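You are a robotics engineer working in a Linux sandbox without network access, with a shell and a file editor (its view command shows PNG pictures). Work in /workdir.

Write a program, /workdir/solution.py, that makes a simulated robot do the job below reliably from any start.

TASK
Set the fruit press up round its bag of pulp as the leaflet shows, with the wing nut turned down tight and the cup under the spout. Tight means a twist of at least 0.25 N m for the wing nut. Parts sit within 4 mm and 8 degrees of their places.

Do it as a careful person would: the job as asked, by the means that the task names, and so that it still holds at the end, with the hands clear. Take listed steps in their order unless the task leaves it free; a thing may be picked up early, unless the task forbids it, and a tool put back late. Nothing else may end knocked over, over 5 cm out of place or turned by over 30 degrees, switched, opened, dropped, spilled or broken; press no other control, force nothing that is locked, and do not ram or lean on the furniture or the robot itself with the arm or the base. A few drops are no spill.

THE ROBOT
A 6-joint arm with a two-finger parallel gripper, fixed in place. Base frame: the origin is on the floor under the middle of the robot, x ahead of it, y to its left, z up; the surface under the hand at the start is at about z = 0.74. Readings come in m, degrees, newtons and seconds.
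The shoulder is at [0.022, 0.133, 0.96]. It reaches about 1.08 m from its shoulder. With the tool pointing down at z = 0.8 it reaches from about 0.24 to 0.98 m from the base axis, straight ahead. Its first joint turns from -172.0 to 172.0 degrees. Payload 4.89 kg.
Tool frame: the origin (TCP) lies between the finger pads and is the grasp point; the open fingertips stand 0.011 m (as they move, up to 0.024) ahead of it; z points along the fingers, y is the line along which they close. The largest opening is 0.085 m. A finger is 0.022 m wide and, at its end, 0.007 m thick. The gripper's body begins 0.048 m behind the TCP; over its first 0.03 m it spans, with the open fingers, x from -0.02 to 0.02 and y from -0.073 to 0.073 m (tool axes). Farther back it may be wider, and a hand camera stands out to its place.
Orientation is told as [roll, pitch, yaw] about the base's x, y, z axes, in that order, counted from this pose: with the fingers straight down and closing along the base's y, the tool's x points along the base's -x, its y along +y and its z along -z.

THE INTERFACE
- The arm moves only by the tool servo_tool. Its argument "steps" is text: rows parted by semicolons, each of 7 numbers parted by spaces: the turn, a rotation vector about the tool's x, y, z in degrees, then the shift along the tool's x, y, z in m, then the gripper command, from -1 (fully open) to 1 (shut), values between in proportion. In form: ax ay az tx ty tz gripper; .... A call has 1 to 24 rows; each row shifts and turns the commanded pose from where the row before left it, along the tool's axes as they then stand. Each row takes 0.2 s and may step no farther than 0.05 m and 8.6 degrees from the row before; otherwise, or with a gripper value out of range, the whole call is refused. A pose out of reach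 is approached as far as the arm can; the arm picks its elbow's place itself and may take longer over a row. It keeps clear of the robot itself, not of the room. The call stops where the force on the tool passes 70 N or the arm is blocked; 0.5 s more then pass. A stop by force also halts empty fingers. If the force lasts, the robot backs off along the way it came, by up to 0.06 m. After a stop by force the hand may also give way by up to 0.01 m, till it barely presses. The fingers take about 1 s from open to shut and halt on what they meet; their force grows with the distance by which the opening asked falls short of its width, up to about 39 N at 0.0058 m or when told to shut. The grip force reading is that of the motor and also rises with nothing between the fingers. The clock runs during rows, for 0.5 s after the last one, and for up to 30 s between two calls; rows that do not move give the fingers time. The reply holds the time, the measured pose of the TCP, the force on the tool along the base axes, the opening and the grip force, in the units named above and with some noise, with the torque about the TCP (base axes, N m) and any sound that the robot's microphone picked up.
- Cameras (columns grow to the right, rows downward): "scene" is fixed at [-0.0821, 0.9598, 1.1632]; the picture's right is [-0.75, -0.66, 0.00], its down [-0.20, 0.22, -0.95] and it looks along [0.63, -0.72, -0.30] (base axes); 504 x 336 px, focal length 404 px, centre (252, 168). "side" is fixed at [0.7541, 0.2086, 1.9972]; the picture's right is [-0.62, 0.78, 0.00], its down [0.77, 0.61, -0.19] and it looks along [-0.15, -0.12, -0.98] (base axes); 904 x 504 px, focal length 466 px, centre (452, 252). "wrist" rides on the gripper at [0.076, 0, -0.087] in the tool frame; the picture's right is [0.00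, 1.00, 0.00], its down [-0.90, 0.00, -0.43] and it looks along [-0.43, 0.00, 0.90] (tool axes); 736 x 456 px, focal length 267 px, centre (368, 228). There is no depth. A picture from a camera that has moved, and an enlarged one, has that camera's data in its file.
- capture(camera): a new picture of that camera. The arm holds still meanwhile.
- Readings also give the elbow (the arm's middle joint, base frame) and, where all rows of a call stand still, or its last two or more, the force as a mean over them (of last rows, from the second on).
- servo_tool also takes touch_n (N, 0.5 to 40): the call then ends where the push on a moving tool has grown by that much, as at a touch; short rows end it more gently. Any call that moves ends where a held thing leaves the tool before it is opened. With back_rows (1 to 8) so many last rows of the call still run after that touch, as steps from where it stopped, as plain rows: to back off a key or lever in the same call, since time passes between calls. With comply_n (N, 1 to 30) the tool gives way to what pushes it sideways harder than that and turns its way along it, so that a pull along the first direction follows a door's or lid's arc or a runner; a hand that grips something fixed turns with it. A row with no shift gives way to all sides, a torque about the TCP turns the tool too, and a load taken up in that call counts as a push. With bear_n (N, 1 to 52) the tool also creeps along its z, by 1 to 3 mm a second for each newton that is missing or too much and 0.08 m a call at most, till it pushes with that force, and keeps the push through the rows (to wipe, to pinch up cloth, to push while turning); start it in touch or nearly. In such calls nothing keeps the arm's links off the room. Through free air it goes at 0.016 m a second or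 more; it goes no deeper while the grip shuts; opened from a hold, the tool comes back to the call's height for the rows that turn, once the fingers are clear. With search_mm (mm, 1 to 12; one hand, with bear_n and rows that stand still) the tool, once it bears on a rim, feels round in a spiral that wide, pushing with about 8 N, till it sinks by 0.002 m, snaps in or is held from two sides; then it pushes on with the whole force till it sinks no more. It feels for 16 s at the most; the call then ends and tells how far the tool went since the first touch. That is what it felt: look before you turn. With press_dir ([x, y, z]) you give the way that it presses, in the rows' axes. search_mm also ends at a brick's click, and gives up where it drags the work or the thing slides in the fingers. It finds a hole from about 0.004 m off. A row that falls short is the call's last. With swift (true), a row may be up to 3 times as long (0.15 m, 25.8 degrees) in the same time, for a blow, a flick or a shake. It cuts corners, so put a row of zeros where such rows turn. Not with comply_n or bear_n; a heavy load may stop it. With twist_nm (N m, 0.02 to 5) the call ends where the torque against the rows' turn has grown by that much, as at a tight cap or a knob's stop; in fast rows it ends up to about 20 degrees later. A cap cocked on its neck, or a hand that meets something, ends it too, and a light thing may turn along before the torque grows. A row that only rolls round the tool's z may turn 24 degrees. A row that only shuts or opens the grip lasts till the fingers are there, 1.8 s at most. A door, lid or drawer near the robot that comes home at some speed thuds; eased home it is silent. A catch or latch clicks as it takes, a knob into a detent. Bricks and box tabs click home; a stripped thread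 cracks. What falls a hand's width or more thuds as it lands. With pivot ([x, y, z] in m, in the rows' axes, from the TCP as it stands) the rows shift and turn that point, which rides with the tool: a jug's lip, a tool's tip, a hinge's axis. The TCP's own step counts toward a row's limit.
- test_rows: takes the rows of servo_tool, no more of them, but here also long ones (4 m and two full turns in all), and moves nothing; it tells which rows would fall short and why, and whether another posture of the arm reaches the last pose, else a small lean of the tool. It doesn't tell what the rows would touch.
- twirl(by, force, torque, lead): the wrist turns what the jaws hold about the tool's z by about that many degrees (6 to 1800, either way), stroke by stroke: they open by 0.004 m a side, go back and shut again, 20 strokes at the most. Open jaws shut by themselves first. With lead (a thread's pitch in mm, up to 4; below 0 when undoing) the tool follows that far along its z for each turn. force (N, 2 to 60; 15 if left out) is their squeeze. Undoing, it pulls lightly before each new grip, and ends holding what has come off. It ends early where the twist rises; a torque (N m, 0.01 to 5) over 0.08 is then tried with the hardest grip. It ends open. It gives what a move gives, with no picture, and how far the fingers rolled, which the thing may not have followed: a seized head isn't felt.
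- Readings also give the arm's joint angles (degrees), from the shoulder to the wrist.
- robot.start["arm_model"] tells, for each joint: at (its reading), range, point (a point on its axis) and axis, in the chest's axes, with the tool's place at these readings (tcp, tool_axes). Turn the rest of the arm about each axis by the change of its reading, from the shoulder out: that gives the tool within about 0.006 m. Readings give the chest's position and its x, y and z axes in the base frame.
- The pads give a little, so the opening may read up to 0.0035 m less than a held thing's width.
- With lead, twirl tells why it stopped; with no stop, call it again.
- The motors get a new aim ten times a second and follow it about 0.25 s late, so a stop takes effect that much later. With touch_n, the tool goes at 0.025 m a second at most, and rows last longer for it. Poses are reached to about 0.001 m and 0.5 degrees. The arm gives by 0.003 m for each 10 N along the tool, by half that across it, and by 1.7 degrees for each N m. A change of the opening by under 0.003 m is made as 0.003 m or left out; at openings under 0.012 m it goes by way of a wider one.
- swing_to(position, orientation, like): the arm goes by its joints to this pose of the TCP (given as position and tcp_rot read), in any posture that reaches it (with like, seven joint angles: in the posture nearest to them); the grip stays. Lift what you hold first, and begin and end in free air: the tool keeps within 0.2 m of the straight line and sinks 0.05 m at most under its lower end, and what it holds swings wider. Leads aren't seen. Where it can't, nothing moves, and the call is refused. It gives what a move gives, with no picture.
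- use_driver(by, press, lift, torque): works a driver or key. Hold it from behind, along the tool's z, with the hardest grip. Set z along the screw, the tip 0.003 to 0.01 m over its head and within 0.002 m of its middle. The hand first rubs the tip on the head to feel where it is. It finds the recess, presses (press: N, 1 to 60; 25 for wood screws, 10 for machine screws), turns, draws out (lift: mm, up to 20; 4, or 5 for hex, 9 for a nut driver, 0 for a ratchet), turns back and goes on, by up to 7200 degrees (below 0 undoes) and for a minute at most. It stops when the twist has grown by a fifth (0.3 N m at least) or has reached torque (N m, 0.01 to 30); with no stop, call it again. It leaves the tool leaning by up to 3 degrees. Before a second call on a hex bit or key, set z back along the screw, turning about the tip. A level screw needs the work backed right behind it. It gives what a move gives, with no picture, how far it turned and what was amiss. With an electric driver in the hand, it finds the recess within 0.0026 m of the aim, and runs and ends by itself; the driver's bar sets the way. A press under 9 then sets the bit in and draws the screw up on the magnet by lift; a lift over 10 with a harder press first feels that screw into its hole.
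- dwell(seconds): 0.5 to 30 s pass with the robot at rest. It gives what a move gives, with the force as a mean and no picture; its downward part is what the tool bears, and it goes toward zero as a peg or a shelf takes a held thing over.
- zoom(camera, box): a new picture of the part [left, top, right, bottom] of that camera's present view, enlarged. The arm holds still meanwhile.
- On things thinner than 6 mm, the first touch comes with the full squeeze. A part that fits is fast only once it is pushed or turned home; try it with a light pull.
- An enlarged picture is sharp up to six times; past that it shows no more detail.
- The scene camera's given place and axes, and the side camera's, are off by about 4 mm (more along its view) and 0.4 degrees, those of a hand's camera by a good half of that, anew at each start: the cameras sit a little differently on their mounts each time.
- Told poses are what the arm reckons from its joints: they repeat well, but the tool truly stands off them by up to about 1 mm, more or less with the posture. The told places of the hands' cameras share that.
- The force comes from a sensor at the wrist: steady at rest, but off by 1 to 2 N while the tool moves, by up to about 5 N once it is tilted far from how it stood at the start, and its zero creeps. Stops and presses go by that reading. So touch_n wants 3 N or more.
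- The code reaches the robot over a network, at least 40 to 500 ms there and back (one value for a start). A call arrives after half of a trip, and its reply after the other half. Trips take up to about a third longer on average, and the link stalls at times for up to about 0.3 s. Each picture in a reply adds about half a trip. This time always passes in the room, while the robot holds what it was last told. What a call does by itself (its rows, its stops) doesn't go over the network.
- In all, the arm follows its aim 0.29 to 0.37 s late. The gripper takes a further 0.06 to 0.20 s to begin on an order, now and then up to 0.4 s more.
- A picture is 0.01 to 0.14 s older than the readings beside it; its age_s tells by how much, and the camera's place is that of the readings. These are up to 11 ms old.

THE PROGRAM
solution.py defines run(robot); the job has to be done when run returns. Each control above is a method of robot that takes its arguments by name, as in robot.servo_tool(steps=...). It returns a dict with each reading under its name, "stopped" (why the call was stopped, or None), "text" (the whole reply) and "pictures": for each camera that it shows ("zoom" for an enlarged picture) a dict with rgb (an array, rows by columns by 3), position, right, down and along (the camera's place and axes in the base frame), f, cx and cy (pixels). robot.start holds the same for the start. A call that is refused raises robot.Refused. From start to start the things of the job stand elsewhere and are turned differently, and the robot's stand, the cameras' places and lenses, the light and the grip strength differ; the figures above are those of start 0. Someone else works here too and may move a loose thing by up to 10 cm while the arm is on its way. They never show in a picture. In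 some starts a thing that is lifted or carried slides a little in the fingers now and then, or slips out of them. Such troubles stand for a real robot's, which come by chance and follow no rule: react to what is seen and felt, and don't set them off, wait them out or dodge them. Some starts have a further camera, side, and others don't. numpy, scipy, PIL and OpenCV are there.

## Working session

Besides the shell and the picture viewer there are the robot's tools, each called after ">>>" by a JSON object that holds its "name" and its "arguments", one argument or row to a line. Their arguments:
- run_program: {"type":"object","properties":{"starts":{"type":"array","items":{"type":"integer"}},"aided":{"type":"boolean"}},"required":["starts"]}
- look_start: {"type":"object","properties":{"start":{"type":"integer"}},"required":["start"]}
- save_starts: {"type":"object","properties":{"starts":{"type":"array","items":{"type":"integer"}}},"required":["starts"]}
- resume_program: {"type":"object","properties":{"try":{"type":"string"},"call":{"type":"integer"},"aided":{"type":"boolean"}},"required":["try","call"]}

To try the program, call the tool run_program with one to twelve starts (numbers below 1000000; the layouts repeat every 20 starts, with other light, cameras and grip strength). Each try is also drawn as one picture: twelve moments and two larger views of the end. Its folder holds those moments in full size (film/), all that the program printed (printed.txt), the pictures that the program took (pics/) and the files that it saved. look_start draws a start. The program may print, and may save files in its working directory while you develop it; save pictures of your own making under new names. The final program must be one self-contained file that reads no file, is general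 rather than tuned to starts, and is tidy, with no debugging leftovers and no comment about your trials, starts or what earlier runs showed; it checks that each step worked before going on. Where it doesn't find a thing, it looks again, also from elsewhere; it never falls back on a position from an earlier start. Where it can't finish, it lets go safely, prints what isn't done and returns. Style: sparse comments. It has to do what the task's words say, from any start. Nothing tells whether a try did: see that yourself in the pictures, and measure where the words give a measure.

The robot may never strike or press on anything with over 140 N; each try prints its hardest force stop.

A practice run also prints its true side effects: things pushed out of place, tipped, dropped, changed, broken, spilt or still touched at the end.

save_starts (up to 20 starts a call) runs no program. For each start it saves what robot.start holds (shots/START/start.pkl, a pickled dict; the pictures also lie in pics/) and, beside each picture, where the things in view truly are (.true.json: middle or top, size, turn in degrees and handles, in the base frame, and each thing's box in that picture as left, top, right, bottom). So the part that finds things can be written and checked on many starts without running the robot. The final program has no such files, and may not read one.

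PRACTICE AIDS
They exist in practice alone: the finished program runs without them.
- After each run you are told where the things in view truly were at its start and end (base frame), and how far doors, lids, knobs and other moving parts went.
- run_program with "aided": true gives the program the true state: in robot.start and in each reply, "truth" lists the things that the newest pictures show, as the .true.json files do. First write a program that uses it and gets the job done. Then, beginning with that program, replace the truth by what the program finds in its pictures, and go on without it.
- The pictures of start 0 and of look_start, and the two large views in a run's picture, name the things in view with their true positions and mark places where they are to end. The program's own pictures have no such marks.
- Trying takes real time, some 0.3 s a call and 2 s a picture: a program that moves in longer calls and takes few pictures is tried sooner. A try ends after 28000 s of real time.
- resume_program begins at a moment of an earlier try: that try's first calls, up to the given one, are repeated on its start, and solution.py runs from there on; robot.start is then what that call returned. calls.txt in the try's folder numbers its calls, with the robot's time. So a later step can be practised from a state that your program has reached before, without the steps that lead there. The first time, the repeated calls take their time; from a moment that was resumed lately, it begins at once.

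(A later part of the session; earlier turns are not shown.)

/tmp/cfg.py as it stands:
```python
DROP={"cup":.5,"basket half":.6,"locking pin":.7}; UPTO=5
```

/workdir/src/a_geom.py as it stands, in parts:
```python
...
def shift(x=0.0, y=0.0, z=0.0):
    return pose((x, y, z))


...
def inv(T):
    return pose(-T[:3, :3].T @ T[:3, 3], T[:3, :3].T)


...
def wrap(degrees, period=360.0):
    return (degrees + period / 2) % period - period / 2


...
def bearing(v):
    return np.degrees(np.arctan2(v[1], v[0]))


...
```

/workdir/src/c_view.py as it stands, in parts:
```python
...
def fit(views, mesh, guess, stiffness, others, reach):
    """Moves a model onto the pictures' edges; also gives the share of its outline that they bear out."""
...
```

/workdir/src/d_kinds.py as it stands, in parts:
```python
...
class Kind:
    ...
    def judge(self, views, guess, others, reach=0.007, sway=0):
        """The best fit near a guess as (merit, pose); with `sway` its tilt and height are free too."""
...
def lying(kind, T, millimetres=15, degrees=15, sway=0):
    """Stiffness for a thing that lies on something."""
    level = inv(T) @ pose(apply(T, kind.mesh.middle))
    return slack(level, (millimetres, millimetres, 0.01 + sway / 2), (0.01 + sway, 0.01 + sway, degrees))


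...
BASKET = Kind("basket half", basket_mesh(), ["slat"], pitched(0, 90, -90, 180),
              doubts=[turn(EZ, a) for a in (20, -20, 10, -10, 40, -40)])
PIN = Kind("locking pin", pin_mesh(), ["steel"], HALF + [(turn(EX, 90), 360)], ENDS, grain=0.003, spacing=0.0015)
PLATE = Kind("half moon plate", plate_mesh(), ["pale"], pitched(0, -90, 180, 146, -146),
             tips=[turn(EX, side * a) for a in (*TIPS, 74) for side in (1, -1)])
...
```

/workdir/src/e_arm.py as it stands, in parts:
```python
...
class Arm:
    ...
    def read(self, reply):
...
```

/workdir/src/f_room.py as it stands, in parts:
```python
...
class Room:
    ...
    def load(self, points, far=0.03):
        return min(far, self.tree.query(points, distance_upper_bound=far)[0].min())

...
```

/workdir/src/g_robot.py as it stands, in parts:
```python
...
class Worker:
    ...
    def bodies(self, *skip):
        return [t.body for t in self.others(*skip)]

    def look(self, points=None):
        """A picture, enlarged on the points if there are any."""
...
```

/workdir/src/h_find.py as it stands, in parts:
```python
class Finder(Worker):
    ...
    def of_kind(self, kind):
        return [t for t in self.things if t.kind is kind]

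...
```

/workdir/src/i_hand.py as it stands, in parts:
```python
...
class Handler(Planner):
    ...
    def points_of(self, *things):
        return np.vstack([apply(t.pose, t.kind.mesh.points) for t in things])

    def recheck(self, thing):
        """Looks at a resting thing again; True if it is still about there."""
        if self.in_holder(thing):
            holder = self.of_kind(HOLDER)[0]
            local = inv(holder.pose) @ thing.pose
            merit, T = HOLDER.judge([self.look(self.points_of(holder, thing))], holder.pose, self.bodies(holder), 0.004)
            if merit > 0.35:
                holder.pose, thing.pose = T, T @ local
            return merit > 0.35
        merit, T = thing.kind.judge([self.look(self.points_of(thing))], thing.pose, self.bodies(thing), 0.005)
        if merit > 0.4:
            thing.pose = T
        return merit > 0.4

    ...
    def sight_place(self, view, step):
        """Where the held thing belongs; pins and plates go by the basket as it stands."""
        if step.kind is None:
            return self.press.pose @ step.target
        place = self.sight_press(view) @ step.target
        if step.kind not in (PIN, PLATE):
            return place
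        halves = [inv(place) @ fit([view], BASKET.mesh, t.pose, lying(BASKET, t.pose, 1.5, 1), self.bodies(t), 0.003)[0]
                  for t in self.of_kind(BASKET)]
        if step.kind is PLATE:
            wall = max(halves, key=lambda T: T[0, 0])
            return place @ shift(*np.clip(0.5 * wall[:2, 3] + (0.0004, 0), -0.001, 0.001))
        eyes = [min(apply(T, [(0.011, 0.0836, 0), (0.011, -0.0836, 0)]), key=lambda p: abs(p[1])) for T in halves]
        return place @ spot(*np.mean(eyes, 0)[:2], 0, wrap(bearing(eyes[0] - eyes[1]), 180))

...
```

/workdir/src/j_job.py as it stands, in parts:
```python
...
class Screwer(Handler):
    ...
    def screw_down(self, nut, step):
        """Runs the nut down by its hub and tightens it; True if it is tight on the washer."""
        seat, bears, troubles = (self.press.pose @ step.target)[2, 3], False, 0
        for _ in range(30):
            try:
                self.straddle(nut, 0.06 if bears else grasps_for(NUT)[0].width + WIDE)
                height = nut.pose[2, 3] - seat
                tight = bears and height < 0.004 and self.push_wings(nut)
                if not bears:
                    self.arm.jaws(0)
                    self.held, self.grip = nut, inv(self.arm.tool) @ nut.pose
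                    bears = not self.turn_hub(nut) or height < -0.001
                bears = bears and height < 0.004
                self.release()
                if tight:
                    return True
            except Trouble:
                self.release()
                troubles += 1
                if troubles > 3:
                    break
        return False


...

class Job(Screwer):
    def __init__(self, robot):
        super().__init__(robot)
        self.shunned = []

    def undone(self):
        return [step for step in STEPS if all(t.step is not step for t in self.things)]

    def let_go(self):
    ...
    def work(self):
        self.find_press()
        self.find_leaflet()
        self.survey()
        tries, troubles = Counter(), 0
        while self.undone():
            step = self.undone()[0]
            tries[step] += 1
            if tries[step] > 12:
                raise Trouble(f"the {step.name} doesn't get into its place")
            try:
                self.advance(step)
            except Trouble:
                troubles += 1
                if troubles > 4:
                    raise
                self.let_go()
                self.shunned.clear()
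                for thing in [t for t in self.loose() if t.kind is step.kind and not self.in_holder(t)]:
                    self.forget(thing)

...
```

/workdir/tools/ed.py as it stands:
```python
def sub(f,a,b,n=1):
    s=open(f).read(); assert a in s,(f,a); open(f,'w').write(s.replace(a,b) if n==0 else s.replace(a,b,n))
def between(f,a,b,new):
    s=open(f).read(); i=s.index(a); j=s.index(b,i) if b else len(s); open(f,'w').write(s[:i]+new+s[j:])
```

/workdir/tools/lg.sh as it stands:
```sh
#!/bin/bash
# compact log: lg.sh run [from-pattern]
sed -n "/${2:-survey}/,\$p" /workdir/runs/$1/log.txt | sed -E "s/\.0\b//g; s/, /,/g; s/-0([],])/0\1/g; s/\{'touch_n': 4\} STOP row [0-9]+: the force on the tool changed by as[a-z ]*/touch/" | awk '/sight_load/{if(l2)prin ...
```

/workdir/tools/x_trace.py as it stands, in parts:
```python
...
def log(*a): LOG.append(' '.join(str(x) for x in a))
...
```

>>> {"name": "run_program", "arguments": {
  "starts": [6,8,10,16,40,42,43,44,45,47,49,58],
  "aided": true
}}

```text
start 6: the program ran to its end; ended at 1324 s after 525 calls; force stops 0; side effects: none; picture: runs/018_start6/film.png
truly, at the start (base frame, m): basket half middle [0.677, 0.28, 0.784], turned 8.0 degrees; locking pin middle [0.454, -0.157, 0.769], turned -87.0 degrees; half moon plate middle [0.661, -0.2, 0.753], turned -80.0 degrees; basket half middle [0.521, 0.242, 0.784], turned 92.0 degrees; locking pin middle [0.451, -0.113, 0.769], turned -87.0 degrees; half moon plate middle [0.553, -0.173, 0.753], turned -89.0 degrees; press block middle [0.441, -0.257, 0.75], turned -22.0 degrees; press block middle [0.474, -0.389, 0.75], turned 97.0 degrees; press block middle [0.552, -0.336, 0.75], turned -25.0 degrees; press block middle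 [0.671, -0.398, 0.75], turned 173.0 degrees; pressure disc middle [0.619, 0.442, 0.749], turned -1.0 degrees; thrust washer middle [0.557, -0.417, 0.744], turned -99.0 degrees; enamel cup middle [0.486, 0.504, 0.761], turned -135.0 degrees; wing nut middle [0.434, 0.296, 0.753], turned -80.0 degrees
truly, at the end (base frame, m): basket half middle [0.591, 0.05, 0.85], turned 90.0 degrees; locking pin middle [0.63, -0.034, 0.886], turned -89.0 degrees; half moon plate middle [0.598, 0.05, 0.873], turned 91.0 degrees; basket half middle [0.669, 0.051, 0.85], turned -90.0 degrees; locking pin middle [0.63, 0.134, 0.886], turned 92.0 degrees; half moon plate middle [0.662, 0.051, 0.873], turned -90.0 degrees; press block middle [0.63, 0.074, 0.896], turned -1.0 degrees; press block middle [0.606, 0.05, 0.916], turned -90.0 degrees; press block middle [0.63, 0.025, 0.896], turned 0.0 degrees; press block middle [0.655, 0.049, 0.916], turned -91.0 degrees; pressure disc middle [0.63, 0.05, 0.935], turned -31.0 degrees; thrust washer middle [0.63, 0.05, 0.948], turned -57.0 degrees; enamel cup middle [0.48, 0.05, 0.771], turned 180.0 degrees; wing nut middle [0.63, 0.05, 0.966], turned 122.0 degrees; pin holder middle [0.452, -0.135, 0.752], turned -87.0 degrees
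troubles: 2

start 8: the program ran to its end; ended at 1540 s after 568 calls; force stops 0; side effects: none; picture: runs/018_start8/film.png
truly, at the start (base frame, m): basket half middle [0.82, 0.345, 0.784], turned -95.0 degrees; locking pin middle [0.545, -0.105, 0.769], turned -90.0 degrees; half moon plate middle [0.783, -0.124, 0.753], turned -105.0 degrees; basket half middle [0.694, 0.347, 0.784], turned -111.0 degrees; locking pin middle [0.545, -0.061, 0.769], turned -90.0 degrees; half moon plate middle [0.651, -0.168, 0.753], turned 7.0 degrees; press block middle [0.558, -0.353, 0.75], turned -11.0 degrees; press block middle [0.758, -0.327, 0.75], turned 138.0 degrees; press block middle [0.668, -0.291, 0.75], turned -62.0 degrees; press block middle [0.675, -0.065, 0.75], turned 170.0 degrees; pressure disc middle [0.807, 0.508, 0.749], turned -85.0 degrees; thrust washer middle [0.554, -0.277, 0.744], turned 133.0 degrees; enamel cup middle [0.586, 0.532, 0.761], turned 18.0 degrees; wing nut middle [0.579, 0.338, 0.753], turned 85.0 degrees
truly, at the end (base frame, m): basket half middle [0.692, 0.101, 0.85], turned 90.0 degrees; locking pin middle [0.731, 0.018, 0.886], turned 88.0 degrees; half moon plate middle [0.763, 0.101, 0.873], turned -90.0 degrees; basket half middle [0.77, 0.1, 0.85], turned -90.0 degrees; locking pin middle [0.731, 0.184, 0.886], turned 88.0 degrees; half moon plate middle [0.698, 0.1, 0.873], turned 90.0 degrees; press block middle [0.705, 0.1, 0.916], turned 90.0 degrees; press block middle [0.755, 0.1, 0.916], turned -90.0 degrees; press block middle [0.73, 0.074, 0.896], turned 1.0 degrees; press block middle [0.73, 0.125, 0.896], turned 180.0 degrees; pressure disc middle [0.73, 0.1, 0.935], turned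 47.0 degrees; thrust washer middle [0.729, 0.1, 0.948], turned -179.0 degrees; enamel cup middle [0.581, 0.1, 0.771], turned -14.0 degrees; wing nut middle [0.73, 0.1, 0.966], turned -48.0 degrees; pin holder middle [0.545, -0.083, 0.752], turned -90.0 degrees
troubles: 2

start 10: the program ran to its end; ended at 1343 s after 569 calls; force stops 0; side effects: none; picture: runs/018_start10/film.png
truly, at the start (base frame, m): basket half middle [0.894, 0.212, 0.784], turned 93.0 degrees; locking pin middle [0.517, -0.147, 0.769], turned -93.0 degrees; half moon plate middle [0.734, -0.15, 0.753], turned -90.0 degrees; basket half middle [0.67, 0.316, 0.784], turned 89.0 degrees; locking pin middle [0.519, -0.103, 0.769], turned -93.0 degrees; half moon plate middle [0.611, -0.137, 0.753], turned -89.0 degrees; press block middle [0.588, -0.434, 0.75], turned 49.0 degrees; press block middle [0.709, -0.297, 0.75], turned -65.0 degrees; press block middle [0.611, -0.317, 0.75], turned 102.0 degrees; press block middle [0.712, -0.422, 0.75], turned 157.0 degrees; pressure disc middle [0.769, 0.433, 0.749], turned 63.0 degrees; thrust washer middle [0.545, -0.284, 0.744], turned -157.0 degrees; enamel cup middle [0.588, 0.558, 0.761], turned 35.0 degrees; wing nut middle [0.506, 0.322, 0.753], turned 180.0 degrees; pin holder middle [0.518, -0.125, 0.752], turned -93.0 degrees
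truly, at the end (base frame, m): basket half middle [0.642, 0.05, 0.85], turned 90.0 degrees; locking pin middle [0.681, -0.034, 0.886], turned -89.0 degrees; half moon plate middle [0.648, 0.05, 0.873], turned 91.0 degrees; basket half middle [0.72, 0.05, 0.85], turned -90.0 degrees; locking pin middle [0.681, 0.134, 0.886], turned 92.0 degrees; half moon plate middle [0.713, 0.051, 0.873], turned -90.0 degrees; press block middle [0.655, 0.05, 0.916], turned -90.0 degrees; press block middle [0.68, 0.074, 0.896], turned -1.0 degrees; press block middle [0.68, 0.025, 0.896], turned 179.0 degrees; press block middle [0.704, 0.05, 0.916], turned -91.0 degrees; pressure disc middle [0.68, 0.049, 0.935], turned 34.0 degrees; thrust washer middle [0.68, 0.05, 0.948], turned -129.0 degrees; enamel cup middle [0.53, 0.05, 0.771], turned -10.0 degrees; wing nut middle [0.68, 0.05, 0.966], turned 120.0 degrees; pin holder middle [0.518, -0.125, 0.752], turned -93.0 degrees
troubles: 3

start 16: the program ran to its end; ended at 1519 s after 592 calls; force stops 0; side effects: none; picture: runs/018_start16/film.png
truly, at the start (base frame, m): basket half middle [0.81, 0.106, 0.784], turned 145.0 degrees; locking pin middle [0.499, -0.349, 0.769], turned -99.0 degrees; half moon plate middle [0.781, -0.364, 0.753], turned -38.0 degrees; basket half middle [0.644, 0.082, 0.784], turned -98.0 degrees; locking pin middle [0.505, -0.306, 0.769], turned -99.0 degrees; half moon plate middle [0.63, -0.361, 0.753], turned 99.0 degrees; press block middle [0.568, -0.542, 0.75], turned -2.0 degrees; press block middle [0.824, -0.512, 0.75], turned 91.0 degrees; press block middle [0.508, -0.624, 0.75], turned 13.0 degrees; press block middle [0.711, -0.529, 0.75], turned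 51.0 degrees; pressure disc middle [0.686, 0.349, 0.749], turned 171.0 degrees; thrust washer middle [0.554, -0.455, 0.744], turned -6.0 degrees; enamel cup middle [0.625, 0.253, 0.761], turned 142.0 degrees; wing nut middle [0.5, 0.028, 0.753], turned 50.0 degrees; pin holder middle [0.502, -0.327, 0.752], turned -99.0 degrees
truly, at the end (base frame, m): basket half middle [0.641, -0.15, 0.85], turned 90.0 degrees; locking pin middle [0.68, -0.233, 0.886], turned -88.0 degrees; half moon plate middle [0.648, -0.149, 0.873], turned 91.0 degrees; basket half middle [0.719, -0.149, 0.85], turned -90.0 degrees; locking pin middle [0.681, -0.066, 0.886], turned -87.0 degrees; half moon plate middle [0.712, -0.15, 0.873], turned -90.0 degrees; press block middle [0.704, -0.15, 0.916], turned 91.0 degrees; press block middle [0.68, -0.175, 0.896], turned 1.0 degrees; press block middle [0.656, -0.15, 0.916], turned -90.0 degrees; press block middle [0.68, -0.125, 0.896], turned 0.0 degrees; pressure disc middle [0.68, -0.151, 0.935], turned 126.0 degrees; thrust washer middle [0.679, -0.149, 0.948], turned 20.0 degrees; enamel cup middle [0.53, -0.15, 0.771], turned 108.0 degrees; wing nut middle [0.68, -0.15, 0.966], turned -45.0 degrees; pin holder middle [0.502, -0.327, 0.752], turned -99.0 degrees
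troubles: 4

start 40: the program ran to its end; ended at 1393 s after 535 calls; force stops 0; side effects: none; picture: runs/018_start40/film.png
truly, at the start (base frame, m): basket half middle [0.672, 0.354, 0.784], turned -5.0 degrees; locking pin middle [0.457, -0.119, 0.769], turned -99.0 degrees; half moon plate middle [0.67, -0.09, 0.753], turned 86.0 degrees; basket half middle [0.45, 0.302, 0.784], turned 93.0 degrees; locking pin middle [0.464, -0.076, 0.769], turned -99.0 degrees; half moon plate middle [0.56, -0.114, 0.753], turned -87.0 degrees; press block middle [0.593, -0.422, 0.75], turned -148.0 degrees; press block middle [0.567, -0.36, 0.75], turned -175.0 degrees; press block middle [0.483, -0.221, 0.75], turned 8.0 degrees; press block middle [0.707, -0.239, 0.75], turned -146.0 degrees; pressure disc middle [0.754, 0.546, 0.749], turned -73.0 degrees; thrust washer middle [0.612, -0.222, 0.744], turned -156.0 degrees; enamel cup middle [0.489, 0.529, 0.761], turned -62.0 degrees; wing nut middle [0.5, 0.631, 0.753], turned -27.0 degrees
truly, at the end (base frame, m): basket half middle [0.669, 0.099, 0.85], turned -90.0 degrees; locking pin middle [0.629, 0.015, 0.886], turned 91.0 degrees; half moon plate middle [0.662, 0.1, 0.873], turned -90.0 degrees; basket half middle [0.591, 0.1, 0.85], turned 90.0 degrees; locking pin middle [0.631, 0.183, 0.886], turned 90.0 degrees; half moon plate middle [0.599, 0.099, 0.873], turned 90.0 degrees; press block middle [0.605, 0.1, 0.916], turned -90.0 degrees; press block middle [0.655, 0.1, 0.916], turned -90.0 degrees; press block middle [0.629, 0.074, 0.896], turned 0.0 degrees; press block middle [0.63, 0.124, 0.896], turned 180.0 degrees; pressure disc middle [0.63, 0.1, 0.935], turned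 48.0 degrees; thrust washer middle [0.629, 0.1, 0.948], turned -120.0 degrees; enamel cup middle [0.48, 0.1, 0.771], turned -88.0 degrees; wing nut middle [0.63, 0.1, 0.966], turned -107.0 degrees; pin holder middle [0.46, -0.097, 0.752], turned -99.0 degrees
troubles: 2

start 42: the program ran to its end; ended at 1072 s after 458 calls; force stops 0; side effects: none; picture: runs/018_start42/film.png
truly, at the start (base frame, m): basket half middle [0.914, 0.241, 0.784], turned 90.0 degrees; locking pin middle [0.541, -0.182, 0.769], turned -89.0 degrees; half moon plate middle [0.767, -0.121, 0.753], turned -12.0 degrees; basket half middle [0.697, 0.298, 0.784], turned -61.0 degrees; locking pin middle [0.54, -0.138, 0.769], turned -89.0 degrees; half moon plate middle [0.64, -0.142, 0.753], turned -94.0 degrees; press block middle [0.555, -0.269, 0.75], turned -96.0 degrees; press block middle [0.629, -0.336, 0.75], turned -64.0 degrees; press block middle [0.722, -0.361, 0.75], turned -86.0 degrees; press block middle [0.766, -0.217, 0.75], turned 148.0 degrees; pressure disc middle [0.749, 0.513, 0.749], turned 162.0 degrees; thrust washer middle [0.799, -0.434, 0.744], turned 21.0 degrees; enamel cup middle [0.585, 0.511, 0.761], turned -57.0 degrees; wing nut middle [0.555, 0.281, 0.753], turned -111.0 degrees
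truly, at the end (base frame, m): basket half middle [0.691, 0.05, 0.85], turned 90.0 degrees; locking pin middle [0.731, -0.034, 0.886], turned -90.0 degrees; half moon plate middle [0.762, 0.05, 0.873], turned -90.0 degrees; basket half middle [0.77, 0.051, 0.85], turned -90.0 degrees; locking pin middle [0.73, 0.135, 0.886], turned 90.0 degrees; half moon plate middle [0.698, 0.05, 0.873], turned 89.0 degrees; press block middle [0.73, 0.025, 0.896], turned 0.0 degrees; press block middle [0.755, 0.05, 0.916], turned 90.0 degrees; press block middle [0.705, 0.05, 0.916], turned 89.0 degrees; press block middle [0.731, 0.075, 0.896], turned 179.0 degrees; pressure disc middle [0.73, 0.051, 0.935], turned 131.0 degrees; thrust washer middle [0.729, 0.05, 0.948], turned 42.0 degrees; enamel cup middle [0.58, 0.051, 0.771], turned -103.0 degrees; wing nut middle [0.73, 0.05, 0.966], turned 123.0 degrees; pin holder middle [0.541, -0.16, 0.752], turned -89.0 degrees
troubles: 0

start 43: the program ran to its end; ended at 1149 s after 460 calls; force stops 0; side effects: none; picture: runs/018_start43/film.png
truly, at the start (base frame, m): basket half middle [0.85, 0.228, 0.784], turned -52.0 degrees; locking pin middle [0.609, -0.214, 0.769], turned -93.0 degrees; half moon plate middle [0.856, -0.154, 0.753], turned -55.0 degrees; basket half middle [0.7, 0.22, 0.784], turned -91.0 degrees; locking pin middle [0.611, -0.17, 0.769], turned -93.0 degrees; half moon plate middle [0.72, -0.214, 0.753], turned -103.0 degrees; press block middle [0.882, -0.33, 0.75], turned -32.0 degrees; press block middle [0.666, -0.345, 0.75], turned -79.0 degrees; press block middle [0.725, -0.491, 0.75], turned -50.0 degrees; press block middle [0.796, -0.38, 0.75], turned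 -77.0 degrees; pressure disc middle [0.752, 0.396, 0.749], turned 103.0 degrees; thrust washer middle [0.583, -0.282, 0.744], turned 145.0 degrees; enamel cup middle [0.745, 0.486, 0.761], turned -164.0 degrees; wing nut middle [0.602, 0.364, 0.753], turned 70.0 degrees
truly, at the end (base frame, m): basket half middle [0.741, 0.0, 0.85], turned 90.0 degrees; locking pin middle [0.779, -0.083, 0.886], turned -88.0 degrees; half moon plate middle [0.812, -0.001, 0.873], turned -90.0 degrees; basket half middle [0.818, 0.0, 0.85], turned -90.0 degrees; locking pin middle [0.78, 0.083, 0.886], turned 92.0 degrees; half moon plate middle [0.748, 0.001, 0.873], turned 90.0 degrees; press block middle [0.779, 0.025, 0.896], turned -2.0 degrees; press block middle [0.78, -0.024, 0.896], turned 0.0 degrees; press block middle [0.755, 0.003, 0.916], turned -91.0 degrees; press block middle [0.803, 0.0, 0.916], turned 89.0 degrees; pressure disc middle [0.779, 0.001, 0.935], turned 73.0 degrees; thrust washer middle [0.78, 0.0, 0.948], turned 164.0 degrees; enamel cup middle [0.63, 0.0, 0.771], turned 163.0 degrees; wing nut middle [0.78, 0.0, 0.966], turned -66.0 degrees; pin holder middle [0.61, -0.192, 0.752], turned -93.0 degrees
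troubles: 0

start 44: the program ran to its end; ended at 1249 s after 541 calls; force stops 0; side effects: none; picture: runs/018_start44/film.png
truly, at the start (base frame, m): basket half middle [0.832, 0.42, 0.784], turned 158.0 degrees; locking pin middle [0.567, -0.047, 0.769], turned -60.0 degrees; half moon plate middle [0.769, -0.045, 0.753], turned -15.0 degrees; basket half middle [0.664, 0.385, 0.784], turned -102.0 degrees; locking pin middle [0.545, -0.009, 0.769], turned -60.0 degrees; half moon plate middle [0.651, -0.065, 0.753], turned -90.0 degrees; press block middle [0.802, -0.212, 0.75], turned -84.0 degrees; press block middle [0.681, -0.197, 0.75], turned 23.0 degrees; press block middle [0.555, -0.226, 0.75], turned -84.0 degrees; press block middle [0.682, -0.282, 0.75], turned -141.0 degrees; pressure disc middle [0.646, 0.572, 0.749], turned -174.0 degrees; thrust washer middle [0.511, 0.064, 0.744], turned -69.0 degrees; enamel cup middle [0.546, 0.562, 0.761], turned -87.0 degrees; wing nut middle [0.536, 0.353, 0.753], turned -108.0 degrees; pin holder middle [0.556, -0.028, 0.752], turned -60.0 degrees
truly, at the end (base frame, m): basket half middle [0.692, 0.15, 0.85], turned 90.0 degrees; locking pin middle [0.731, 0.066, 0.886], turned 89.0 degrees; half moon plate middle [0.763, 0.151, 0.873], turned -90.0 degrees; basket half middle [0.77, 0.15, 0.85], turned -90.0 degrees; locking pin middle [0.731, 0.233, 0.886], turned 89.0 degrees; half moon plate middle [0.698, 0.151, 0.873], turned 90.0 degrees; press block middle [0.73, 0.125, 0.896], turned -1.0 degrees; press block middle [0.731, 0.175, 0.896], turned 0.0 degrees; press block middle [0.754, 0.149, 0.916], turned 89.0 degrees; press block middle [0.705, 0.151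, 0.916], turned -91.0 degrees; pressure disc middle [0.73, 0.151, 0.935], turned 157.0 degrees; thrust washer middle [0.729, 0.15, 0.948], turned -91.0 degrees; enamel cup middle [0.58, 0.151, 0.771], turned -116.0 degrees; wing nut middle [0.73, 0.15, 0.966], turned 117.0 degrees; pin holder middle [0.556, -0.028, 0.752], turned -60.0 degrees
troubles: 2

start 45: the program ran to its end; ended at 1187 s after 470 calls; force stops 0; side effects: none; picture: runs/018_start45/film.png
truly, at the start (base frame, m): basket half middle [0.687, -0.532, 0.784], turned -30.0 degrees; locking pin middle [0.098, -0.528, 0.769], turned -134.0 degrees; half moon plate middle [0.255, -0.691, 0.753], turned 138.0 degrees; basket half middle [0.637, -0.221, 0.784], turned -125.0 degrees; locking pin middle [0.129, -0.496, 0.769], turned -134.0 degrees; half moon plate middle [0.166, -0.593, 0.753], turned -134.0 degrees; press block middle [0.046, -0.603, 0.75], turned 133.0 degrees; press block middle [-0.022, -0.701, 0.75], turned -29.0 degrees; press block middle [0.11, -0.726, 0.75], turned -152.0 degrees; press block middle [0.055, -0.836, 0.75], turned -150.0 degrees; pressure disc middle [0.606, -0.086, 0.749], turned -36.0 degrees; thrust washer middle [-0.066, -0.761, 0.744], turned -15.0 degrees; enamel cup middle [0.443, -0.187, 0.761], turned 110.0 degrees; wing nut middle [0.338, -0.27, 0.753], turned -147.0 degrees; pin holder middle [0.114, -0.512, 0.752], turned -134.0 degrees
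truly, at the end (base frame, m): basket half middle [0.403, -0.544, 0.85], turned -135.0 degrees; locking pin middle [0.316, -0.575, 0.886], turned -135.0 degrees; half moon plate middle [0.398, -0.539, 0.873], turned -135.0 degrees; basket half middle [0.347, -0.489, 0.85], turned 45.0 degrees; locking pin middle [0.434, -0.458, 0.886], turned -135.0 degrees; half moon plate middle [0.352, -0.493, 0.873], turned 45.0 degrees; press block middle [0.393, -0.5, 0.896], turned 136.0 degrees; press block middle [0.392, -0.534, 0.916], turned -134.0 degrees; press block middle [0.358, -0.535, 0.896], turned -45.0 degrees; press block middle [0.357, -0.5, 0.916], turned 46.0 degrees; pressure disc middle [0.375, -0.517, 0.935], turned -83.0 degrees; thrust washer middle [0.374, -0.516, 0.948], turned 25.0 degrees; enamel cup middle [0.269, -0.411, 0.771], turned 67.0 degrees; wing nut middle [0.375, -0.516, 0.966], turned 87.0 degrees; pin holder middle [0.114, -0.512, 0.752], turned -134.0 degrees
troubles: 0

start 47: the program ran to its end; ended at 1056 s after 459 calls; force stops 0; side effects: none; picture: runs/018_start47/film.png
truly, at the start (base frame, m): basket half middle [0.733, 0.543, 0.784], turned 89.0 degrees; locking pin middle [0.504, -0.064, 0.769], turned -97.0 degrees; half moon plate middle [0.693, -0.081, 0.753], turned -87.0 degrees; basket half middle [0.606, 0.396, 0.784], turned -87.0 degrees; locking pin middle [0.509, -0.02, 0.769], turned -97.0 degrees; half moon plate middle [0.608, -0.075, 0.753], turned -93.0 degrees; press block middle [0.491, -0.367, 0.75], turned 16.0 degrees; press block middle [0.588, -0.205, 0.75], turned 175.0 degrees; press block middle [0.733, -0.221, 0.75], turned -77.0 degrees; press block middle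 [0.791, -0.041, 0.75], turned 99.0 degrees; pressure disc middle [0.731, 0.332, 0.749], turned 49.0 degrees; thrust washer middle [0.533, -0.15, 0.744], turned 88.0 degrees; enamel cup middle [0.572, 0.577, 0.761], turned -156.0 degrees; wing nut middle [0.488, 0.375, 0.753], turned -80.0 degrees; pin holder middle [0.507, -0.042, 0.752], turned -97.0 degrees
truly, at the end (base frame, m): basket half middle [0.641, 0.149, 0.85], turned 90.0 degrees; locking pin middle [0.68, 0.066, 0.886], turned 95.0 degrees; half moon plate middle [0.713, 0.15, 0.873], turned -90.0 degrees; basket half middle [0.719, 0.151, 0.85], turned -90.0 degrees; locking pin middle [0.681, 0.234, 0.886], turned -85.0 degrees; half moon plate middle [0.647, 0.148, 0.873], turned 90.0 degrees; press block middle [0.656, 0.15, 0.916], turned 90.0 degrees; press block middle [0.681, 0.125, 0.896], turned -179.0 degrees; press block middle [0.704, 0.15, 0.916], turned 91.0 degrees; press block middle [0.68, 0.174, 0.896], turned -180.0 degrees; pressure disc middle [0.679, 0.15, 0.935], turned 35.0 degrees; thrust washer middle [0.679, 0.15, 0.948], turned 114.0 degrees; enamel cup middle [0.531, 0.15, 0.771], turned 176.0 degrees; wing nut middle [0.68, 0.15, 0.966], turned 128.0 degrees; pin holder middle [0.507, -0.042, 0.752], turned -97.0 degrees
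troubles: 0

start 49: the program ran to its end; ended at 1330 s after 501 calls; force stops 0; side effects: none; picture: runs/018_start49/film.png
truly, at the start (base frame, m): basket half middle [0.728, 0.338, 0.784], turned 12.0 degrees; locking pin middle [0.296, -0.081, 0.769], turned -79.0 degrees; half moon plate middle [0.558, -0.02, 0.753], turned -6.0 degrees; basket half middle [0.45, 0.41, 0.784], turned 84.0 degrees; locking pin middle [0.287, -0.037, 0.769], turned -79.0 degrees; half moon plate middle [0.393, -0.052, 0.753], turned -76.0 degrees; press block middle [0.492, -0.194, 0.75], turned 74.0 degrees; press block middle [0.597, -0.16, 0.75], turned 94.0 degrees; press block middle [0.381, -0.312, 0.75], turned -16.0 degrees; press block middle [0.602, -0.335, 0.75], turned -115.0 degrees; pressure disc middle [0.406, 0.619, 0.749], turned -146.0 degrees; thrust washer middle [0.382, -0.181, 0.744], turned -166.0 degrees; enamel cup middle [0.295, 0.614, 0.761], turned 67.0 degrees; wing nut middle [0.294, 0.478, 0.753], turned -57.0 degrees; leaflet middle [0.767, -0.121, 0.873], turned -86.0 degrees
truly, at the end (base frame, m): basket half middle [0.441, 0.149, 0.85], turned 90.0 degrees; locking pin middle [0.48, 0.065, 0.886], turned 87.0 degrees; half moon plate middle [0.511, 0.15, 0.873], turned -90.0 degrees; basket half middle [0.519, 0.149, 0.85], turned -90.0 degrees; locking pin middle [0.48, 0.233, 0.886], turned 87.0 degrees; half moon plate middle [0.449, 0.15, 0.873], turned 90.0 degrees; press block middle [0.48, 0.126, 0.896], turned 179.0 degrees; press block middle [0.481, 0.174, 0.896], turned 180.0 degrees; press block middle [0.505, 0.149, 0.916], turned 90.0 degrees; press block middle [0.455, 0.151, 0.916],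 turned -91.0 degrees; pressure disc middle [0.48, 0.151, 0.935], turned 168.0 degrees; thrust washer middle [0.48, 0.15, 0.948], turned -120.0 degrees; enamel cup middle [0.33, 0.151, 0.771], turned 24.0 degrees; wing nut middle [0.48, 0.15, 0.966], turned 125.0 degrees; pin holder middle [0.291, -0.059, 0.752], turned -79.0 degrees
troubles: 1

start 58: the program ran to its end; ended at 1379 s after 533 calls; force stops 0; side effects: none; picture: runs/018_start58/film.png
truly, at the start (base frame, m): basket half middle [0.519, 0.719, 0.784], turned 137.0 degrees; locking pin middle [0.383, 0.327, 0.769], turned -42.0 degrees; half moon plate middle [0.603, 0.484, 0.753], turned 142.0 degrees; basket half middle [0.154, 0.723, 0.784], turned -48.0 degrees; locking pin middle [0.35, 0.357, 0.769], turned -42.0 degrees; half moon plate middle [0.488, 0.405, 0.753], turned -38.0 degrees; press block middle [0.68, 0.24, 0.75], turned 52.0 degrees; press block middle [0.625, 0.302, 0.75], turned -81.0 degrees; press block middle [0.696, 0.385, 0.75], turned -19.0 degrees; press block middle [0.546, 0.145, 0.75], turned 84.0 degrees; pressure disc middle [0.048, 0.828, 0.749], turned -32.0 degrees; thrust washer middle [0.509, 0.266, 0.744], turned 166.0 degrees; enamel cup middle [0.252, 0.834, 0.761], turned -6.0 degrees; wing nut middle [0.114, 0.608, 0.753], turned -53.0 degrees; pin holder middle [0.366, 0.342, 0.752], turned -42.0 degrees
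truly, at the end (base frame, m): basket half middle [0.403, 0.615, 0.85], turned -45.0 degrees; locking pin middle [0.434, 0.528, 0.886], turned 136.0 degrees; half moon plate middle [0.354, 0.564, 0.873], turned 134.0 degrees; basket half middle [0.348, 0.559, 0.85], turned 135.0 degrees; locking pin middle [0.316, 0.646, 0.886], turned 136.0 degrees; half moon plate middle [0.397, 0.611, 0.873], turned -45.0 degrees; press block middle [0.393, 0.604, 0.916], turned 134.0 degrees; press block middle [0.393, 0.569, 0.896], turned -136.0 degrees; press block middle [0.358, 0.605, 0.896], turned 45.0 degrees; press block middle [0.357, 0.57, 0.916], turned 134.0 degrees; pressure disc middle [0.375, 0.587, 0.935], turned -66.0 degrees; thrust washer middle [0.374, 0.587, 0.948], turned -164.0 degrees; enamel cup middle [0.268, 0.481, 0.771], turned -152.0 degrees; wing nut middle [0.375, 0.587, 0.966], turned 112.0 degrees; pin holder middle [0.366, 0.342, 0.752], turned -42.0 degrees
troubles: 2
```

```bash
cd /workdir; for s in 6 8 10 16 40 44 49 58; do echo "## $s"; grep -e '==' -e '!' -e thud -e 'left the tool' -e 'recover True' -e gone -e SPARE -e in_place runs/018_start$s/log.txt | grep -v 'Trouble the arm stopped' | sed -E 's/\.0\b//g; s/, /,/g; s/ +/ /g; s/the held thing left the tool; the command[e]?/LEFT/; s/F \[.*\] w/w/; s/Trouble//' | cut -c1-110 | awk '/==/{h=$0;next}{if(h)printf "\n%s", h;h="";printf " |%s",$0}END{print ""}' | grep . ; done
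```

```text
## 6
== 30 cup | 38 t96 {} STOP row 4: LEFT z 73.3 w 37.6 | 61 recover True [146,-460,21]r0+0T[0,0,-0]tilt0
== 264 front upper block | 275 t712 {} STOP row 13: LEFT z 120.3 w 0 | 299 recover True [54,199,10]r0+0T[1,-0,0]tilt0
## 8
== 168 left lower block | 175 t468 {} STOP row 4: LEFT z 57.8 w 0 | 199 recover True [53,167,10]r0+0T[-1,0,-0]tilt0
== 324 wing nut | 333 t915 {} STOP row 24: LEFT z 203.5 w 0 heard=thud | 357 recover True [49,-174,17]r1+7T[-1,-1,-1]tilt90
== 364 wing nut | 364 plan SPARE w11.8 at[31,0,16] bite7 lean 45/31 0.1s | 403 recover True [119,-279,13]r0+0T[-0,0,-0]tilt0
## 10
== 190 right lower block | 201 t466 {} STOP row 17: LEFT z 161 w 0 | 225 recover True [-27,167,10]r0+0T[0,0,-0]tilt0
== 271 front upper block | 281 t677 {} STOP row 15: LEFT z 93.5 w 0 | 305 recover True [34,256,10]r0+0T[0,0,-0]tilt0
== 325 pressure disc | 334 t808 {} STOP row 4: LEFT z 61.9 w 0 | 358 recover True [-92,-381,9]r0+0T[1,0,-0]tilt0
## 16
== 146 front plate | 157 t373 {} STOP row 19: LEFT z 306.5 w 0 heard=thud | 181 recover True [-66,165,13]r0+0T[-0,0,0]tilt0
== 229 right lower block | 239 t624 {} STOP row 8: LEFT z 50.5 w 0 | 261 recover True [-121,343,10]r0+0T[-0,1,0]tilt0
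== 282 back upper block | ! 286 pick  the press block has moved | 309 recover True [45,424,10]r0+0T[-0,1,0]tilt0
== 370 thrust washer | 380 t1005 {} STOP row 9: LEFT z 45.6 w 0 | 404 recover True [31,269,5]r0+0T[-0,1,-1]tilt0
== 423 wing nut | 585 t1504 {} STOP row 3: LEFT z 242.8 w 59.7
## 40
== 218 back upper block | 227 t591 {} STOP row 24: LEFT z 115.7 w 0 | 251 recover True [-145,13,10]r0+0T[-1,-0,-0]tilt90
== 320 thrust washer | 328 t868 {} STOP row 4: LEFT z 55.2 w 2.4 | 352 recover True [20,322,4]r0+0T[-0,-0,-1]tilt0
## 44
== 190 right lower block | 200 t454 {} STOP row 15: LEFT z 48.2 w 0 | 212 review gone ['thrust washer'] | 224 recover True [-28,263,10]r0+0T[0,-0,0]tilt0 | 236 recover True [219,86,5]r0+0T[-0,-0,-1]tilt0
== 315 thrust washer | 325 t772 {} STOP row 11: LEFT z 125.3 w 0 | 349 recover True [141,80,15]r0+1T[0,0,-1]tilt0
== 374 wing nut | 534 t1236 {} STOP row 3: LEFT z 242.2 w 60
## 49
== 178 left lower block | ! 183 pick  the press block has moved | 207 recover True [-75,266,10]r0+0T[-0,-0,-0]tilt0
## 58
== 31 cup | ! 36 pick  the cup has moved | 48 review gone ['pressure disc'] | 59 recover True [60,-402,9]r0+0T[-0,0,-0]tilt0 | 71 recover True [-154,-223,21]r0+0T[-0,-0,-0]tilt0
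== 288 pressure disc | 298 t799 {} STOP row 15: LEFT z 73.1 w 0 | 322 recover True [-61,-234,9]r0+0T[-0,-0,-0]tilt0
```

```bash
cd /workdir; export OMP_NUM_THREADS=1; python3 tools/slides.py 018_start{6,8,10,16,40,44,49,58,43} | cut -c1-130; tools/lg.sh 018_start43 'back upper' | head -12
```

```text
018_start6
  38 t96 STOP stopped in row 4: the held thing left the tool; the commande held enamel cup since 1.7 z0.073 w0.0376
  79 enamel cup (gripped at 69, 17s ago) slid [1.0, -0.0, -7.0] tilt 1 (+1)
  275 t712 STOP stopped in row 13: the held thing left the tool; the command held press block since 15.3 z0.120 w0.0
018_start8
  124 locking pin (gripped at 118, 16s ago) slid [-0.0, 1.0, 3.0] tilt 0 (-0)
  175 t468 STOP stopped in row 4: the held thing left the tool; the commande held press block since 1.7 z0.058 w0.0
  333 t915 STOP stopped in row 24: the held thing left the tool; the command held wing nut since 10.9 z0.204 w0.0
  333 ['heard: thud']
018_start10
  183 press block (gripped at 177, 13s ago) slid [1.0, 0.0, 3.0] tilt 4 (+4)
  185 press block (gripped at 177, 16s ago) slid [1.0, 0.0, 2.0] tilt 1 (-2)
  201 t466 STOP stopped in row 17: the held thing left the tool; the command held press block since 7.4 z0.161 w0.0
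  281 t677 STOP stopped in row 15: the held thing left the tool; the command held press block since 8.9 z0.094 w0.0
  334 t808 STOP stopped in row 4: the held thing left the tool; the commande held pressure disc since 1.4 z0.062 w0.0
018_start16
  157 t373 STOP stopped in row 19: the held thing left the tool; the command held half moon plate since 8.9 z0.306 w0.0
  157 ['heard: thud']
  239 t624 STOP stopped in row 8: the held thing left the tool; the commande held press block since 6.4 z0.050 w0.0
  342 press block (gripped at 336, 14s ago) slid [-0.0, -1.0, 3.0] tilt 5 (+5)
  344 press block (gripped at 336, 18s ago) slid [0.0, -0.0, 4.0] tilt 1 (-2)
  380 t1005 STOP stopped in row 9: the held thing left the tool; the commande held thrust washer since 7.7 z0.046 w0.0
  585 t1504 STOP stopped in row 3: the held thing left the tool; the commande held None since None z0.243 w0.0597
018_start40
  46 enamel cup (gripped at 41, 10s ago) slid [-0.0, 0.0, -5.0] tilt 0 (-0)
  85 basket half (gripped at 80, 10s ago) slid [-2.0, 1.0, 8.0] tilt 2 (+2)
  107 locking pin (gripped at 100, 18s ago) slid [0.0, -0.0, 5.0] tilt 1 (+1)
  128 locking pin (gripped at 122, 16s ago) slid [0.0, 1.0, 9.0] tilt 1 (+1)
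  227 t591 STOP stopped in row 24: the held thing left the tool; the command held press block since 10.6 z0.116 w0.0
  328 t868 STOP stopped in row 4: the held thing left the tool; the commande held thrust washer since 1.9 z0.055 w0.0024
018_start44
  183 press block (gripped at 178, 15s ago) slid [0.0, 0.0, 3.0] tilt 4 (+4)
  185 press block (gripped at 178, 18s ago) slid [-1.0, -0.0, 4.0] tilt 0 (-4)
  200 t454 STOP stopped in row 15: the held thing left the tool; the command held press block since 6.9 z0.048 w0.0
  325 t772 STOP stopped in row 11: the held thing left the tool; the command held thrust washer since 6.6 z0.125 w0.0
  534 t1236 STOP stopped in row 3: the held thing left the tool; the commande held None since None z0.242 w0.06
018_start49

018_start58
  281 press block (gripped at 275, 15s ago) slid [-0.0, -0.0, 3.0] tilt 4 (+4)
  283 press block (gripped at 275, 18s ago) slid [0.0, -1.0, 3.0] tilt 0 (-4)
  298 t799 STOP stopped in row 15: the held thing left the tool; the command held pressure disc since 8.4 z0.073 w0.0
018_start43
  451 t1131 STOP stopped in row 5: the held thing left the tool; the commande held None since None z0.241 w0.0617
  452 t1132 STOP stopped in row 3: the held thing left the tool; the commande held None since None z0.241 w0.0623
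  453 t1134 STOP stopped in row 4: the held thing left the tool; the commande held None since None z0.240 w0.0605
== 212 back upper block
  212 plan w20 at[30,0,10] bite6 lean 10/10 19.9s
  217 recheck True [0.1,0.1,0][0,0,0.1]
  229 L0.94[0.5,0,1.2][-0.4,-1.3,0]T[0,0,2]tilt1 P[0,-0.2,0][0,0,0] low 0.8
  234 misfit press  1.2 0.2 0.99 at[-23.4,0.6,174.8] T[0,0,1]tilt0
== 234 front upper block
  234 plan w20 at[30,0,10] bite6 lean 10/10 21.5s
  238 recheck True [-0.1,0.1,0][0,0,0.1]
  249 L0.93[-0.8,-0.1,1.2][0,-0.1,-0.2]T[0,2,1]tilt0 P[0.1,-0.1,0.1][0,0,0] low -0.1
  254 misfit press  2 0.4 0.97 at[-23.8,1.9,174.8] T[0,2,1]tilt0
  254 misfit press  0.5 0.1 0.98 at[24.5,-0.5,174.8] T[1,1,1]tilt0
== 254 pressure disc
```

```bash
cd /workdir; export OMP_NUM_THREADS=1; tools/lg.sh 018_start47 'back basket' | head -14; tools/lg.sh 018_start49 'back basket' | head -11; python3 - <<'E'
import pickle,numpy as np
d=pickle.load(open('/workdir/runs/018_start43/rec.pkl','rb'))
for n in range(240,256):
    name,k,r=d['calls'][n-1]
    if name=='servo_tool': print(n,r['position'],r['force'],r['width'],str(r['stopped'])[:30])
    elif r.get('truth'): print(n,[np.round(x['centre'],4).tolist() for x in r['truth'] if 'block' in x['name'] and x['centre'][2]>.91])
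E
```

```text
== 53 back basket half
  53 plan w10.1 at[70,0,78] bite11 lean 20/20 1.3s
  57 recheck True [-0.3,0.4,0][0,0,0]
  66 L0.93[0.3,-0.8,-0.7][-2.7,-0.3,0.4]T[-1,-1,0]tilt1 P[0,0.5,0.1][0,0,0.1] low 0.4
  71 misfit basket 0.8 0.2 0.95 at[-39.8,-0.8,110.2] T[-1,0,0]tilt0
== 71 front basket half
  71 plan w10.1 at[70,0,78] bite11 lean 20/20 0.1s
  75 recheck True [0,0.9,0][0,0,-0.2]
  85 L0.96[0.4,-0.7,-0.6][-2.6,-0.3,0.3]T[1,0,-1]tilt2 P[0.1,0.6,-0.2][0,0,0.1] low 0.9
  90 misfit basket 0.8 0.3 0.93 at[-39.9,-0.8,110.2] T[-1,0,0]tilt0
  90 misfit basket 0.9 0.5 0.92 at[39.3,0.7,110.2] T[0,0,0]tilt0
== 90 left pin
  90 plan w21.8 at[0,0,20] bite5 lean 0/0 0.2s
  95 recheck True [0.3,-0.5,0][0,0,-0.1]
== 54 back basket half
  54 plan w10.1 at[70,0,78] bite11 lean 20/20 0.6s
  58 recheck True [0.1,0.3,0][0,0,-0.1]
  69 L0.96[-0.1,0.8,0.1][2.1,0.2,-0.3]T[0,-1,0]tilt1 P[-0.2,-0.3,-0.1][0,0,0] low -0.1
  74 misfit basket 0.8 0.7 0.97 at[-40.1,0.7,110.2] T[0,-1,0]tilt0
== 74 front basket half
  74 plan w10.1 at[70,0,78] bite11 lean 20/20 0.4s
  78 recheck True [-0.1,-0.1,0][0,0,0]
  88 L0.97[0.1,0.9,-0.5][2.2,0.4,-0.3]T[0,0,0]tilt1 P[0.1,0.1,-0.3][0,0,0] low 0.2
  93 misfit basket 0.4 0.1 0.96 at[40.1,-0.1,110.2] T[0,-1,0]tilt0
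  93 misfit basket 0.7 0.6 0.96 at[-39.9,0.6,110.2] T[0,-1,0]tilt0
240 [0.7037, -0.4657, 0.768] [-0.5, 0.3, 0.4] 0.036 None
241 [0.7037, -0.4657, 0.7681] [-0.5, 0.2, 0.2] 0.0201 None
242 [0.7034, -0.4659, 0.7977] [-0.7, -0.3, -0.5] 0.0201 None
243 [[0.803, 0.0, 0.916]]
244 [0.7289, -0.0174, 0.9733] [0.5, 0.1, -0.4] 0.0201 None
245 [0.7423, 0.033, 0.9793] [0.9, -0.3, -0.3] 0.0201 None
246 [0.7432, 0.0334, 0.9776] [0.5, -0.5, -0.1] 0.0201 None
247 [[0.743, 0.0, 0.959], [0.803, 0.0, 0.916]]
248 [0.7553, 0.0347, 0.9416] [-0.3, 0.1, -0.6] 0.0201 None
249 [[0.755, 0.002, 0.923], [0.803, 0.0, 0.916]]
250 [0.7551, 0.0348, 0.9415] [0.5, 0.0, -0.7] 0.0201 None
251 [0.7557, 0.0344, 0.934] [0.1, -0.5, 0.9] 0.0201 stopped in row 9: the force on
252 [0.7557, 0.0344, 0.934] [-0.1, -0.4, -0.1] 0.0273 None
253 [0.7554, 0.0341, 0.9795] [0.4, 0.3, -1.2] 0.0273 None
254 [[0.756, 0.002, 0.916], [0.803, 0.0, 0.916]]
255 [[0.756, 0.002, 0.916], [0.803, 0.0, 0.916]]
```

```bash
cd /workdir; export OMP_NUM_THREADS=1; python3 - <<'E'
exec(open('tools/ed.py').read())
for a,b in (('119.5','120.1'),('144.8','145.8'),('164.8','165.8'),('184.8','185.8'),('202.8','203.8'),('211.8','212.8')): sub('src/f_steps.py',a,b,0)
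sub('src/j_job.py','height < -0.001','height < -0.002')
sub('src/i_hand.py','wrap(bearing(eyes[0] - eyes[1]), 180))','wrap(bearing(eyes[0] - eyes[1]), 180) / 2)')
sub('src/i_hand.py','''        if step.kind not in (PIN, PLATE):
            return place
''','''        if step.kind is BASKET:
            aside = sum((inv(self.press.pose @ step.target) @ t.pose)[1, 3] for t in self.of_kind(BASKET) if t.step)
            return place @ shift(y=np.clip(aside, -0.0015, 0.0015))
        if step.kind not in (PIN, PLATE):
            return place
''')
sub('src/i_hand.py','"""Where the held thing belongs; pins and plates go by the basket as it stands."""','"""Where the held thing belongs; the second basket half, pins and plates go by what stands already."""')
between('src/i_hand.py','        merit, T = thing.kind.judge([self.look(self.points_of(thing))]','        if merit > 0.4:','''        views, others = [self.look(self.points_of(thing))], self.bodies(thing)
        if thing.kind is PIN:
            T, merit = fit(views, PIN.mesh, thing.pose, lying(PIN, thing.pose, 0.7, 2), others, 0.002)
        else:
            merit, T = thing.kind.judge(views, thing.pose, others, 0.005)
''')
sub('src/j_job.py','tries, troubles = Counter(), 0','tries, troubles = Counter(), Counter()')
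sub('src/j_job.py','''                troubles += 1
                if troubles > 4:
                    raise
''','''                troubles[step] += 1
                if troubles[step] > PATIENCE:
                    raise
''')
sub('src/j_job.py','class Job(Screwer):','PATIENCE = 3\n\n\nclass Job(Screwer):')
E
echo 'DROP={"locking pin":1}; UPTO=5; PATIENCE=0' > /tmp/cfg.py; python3 tools/build.py tools/x_trace.py /tmp/cfg.py tools/x_drop.py; python3 tools/runmock.py 2 | tail -1
cat > tools/ev.sh <<'E'
#!/bin/bash
# events per step: ev.sh runs...
for s in "$@"; do echo "## $s"; grep -e '==' -e '!' -e DROP -e thud -e 'left the tool' -e 'recover True' -e gone -e 'plan [wS]' -e in_place -e END -e Error /workdir/runs/$s/log.txt | grep -v -e 'Trouble the arm stopped in row [0-9]*: the held' -e 'left the fingers' | sed -E 's/\.0\b//g; s/, /,/g; s/ +/ /g; s/t[0-9]+ \{.*STOP row [0-9]+: the held thing left the tool; the command[e]?/LEFT/; s/t[0-9]+ \{.*heard=thud/thud/; s/ F \[.*//; s/Trouble //; s/ [0-9]+ recover True/ found/; s/ [0-9]+ plan (SPARE )?w/ \1w/; s/ [0-9.]+s$//; s/ [0-9]+ DROP ([0-9]+ )?[a-z ]* row/ DROP/; s/DROP [0-9]+ [a-z ]* row/DROP/' | cut -c1-90 | awk '/==/{if(ev||pe)print l; pe=ev; ev=0; l=$0; next} {l=l" |"$0; if($0!~/^ w/)ev=1} END{if(ev||pe)print l}'; done
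E
chmod +x tools/ev.sh
```

```text
2 done 14 t643 calls275 pics75 real120 (np.float64(-0.0035), 'wing nut', 270)
```

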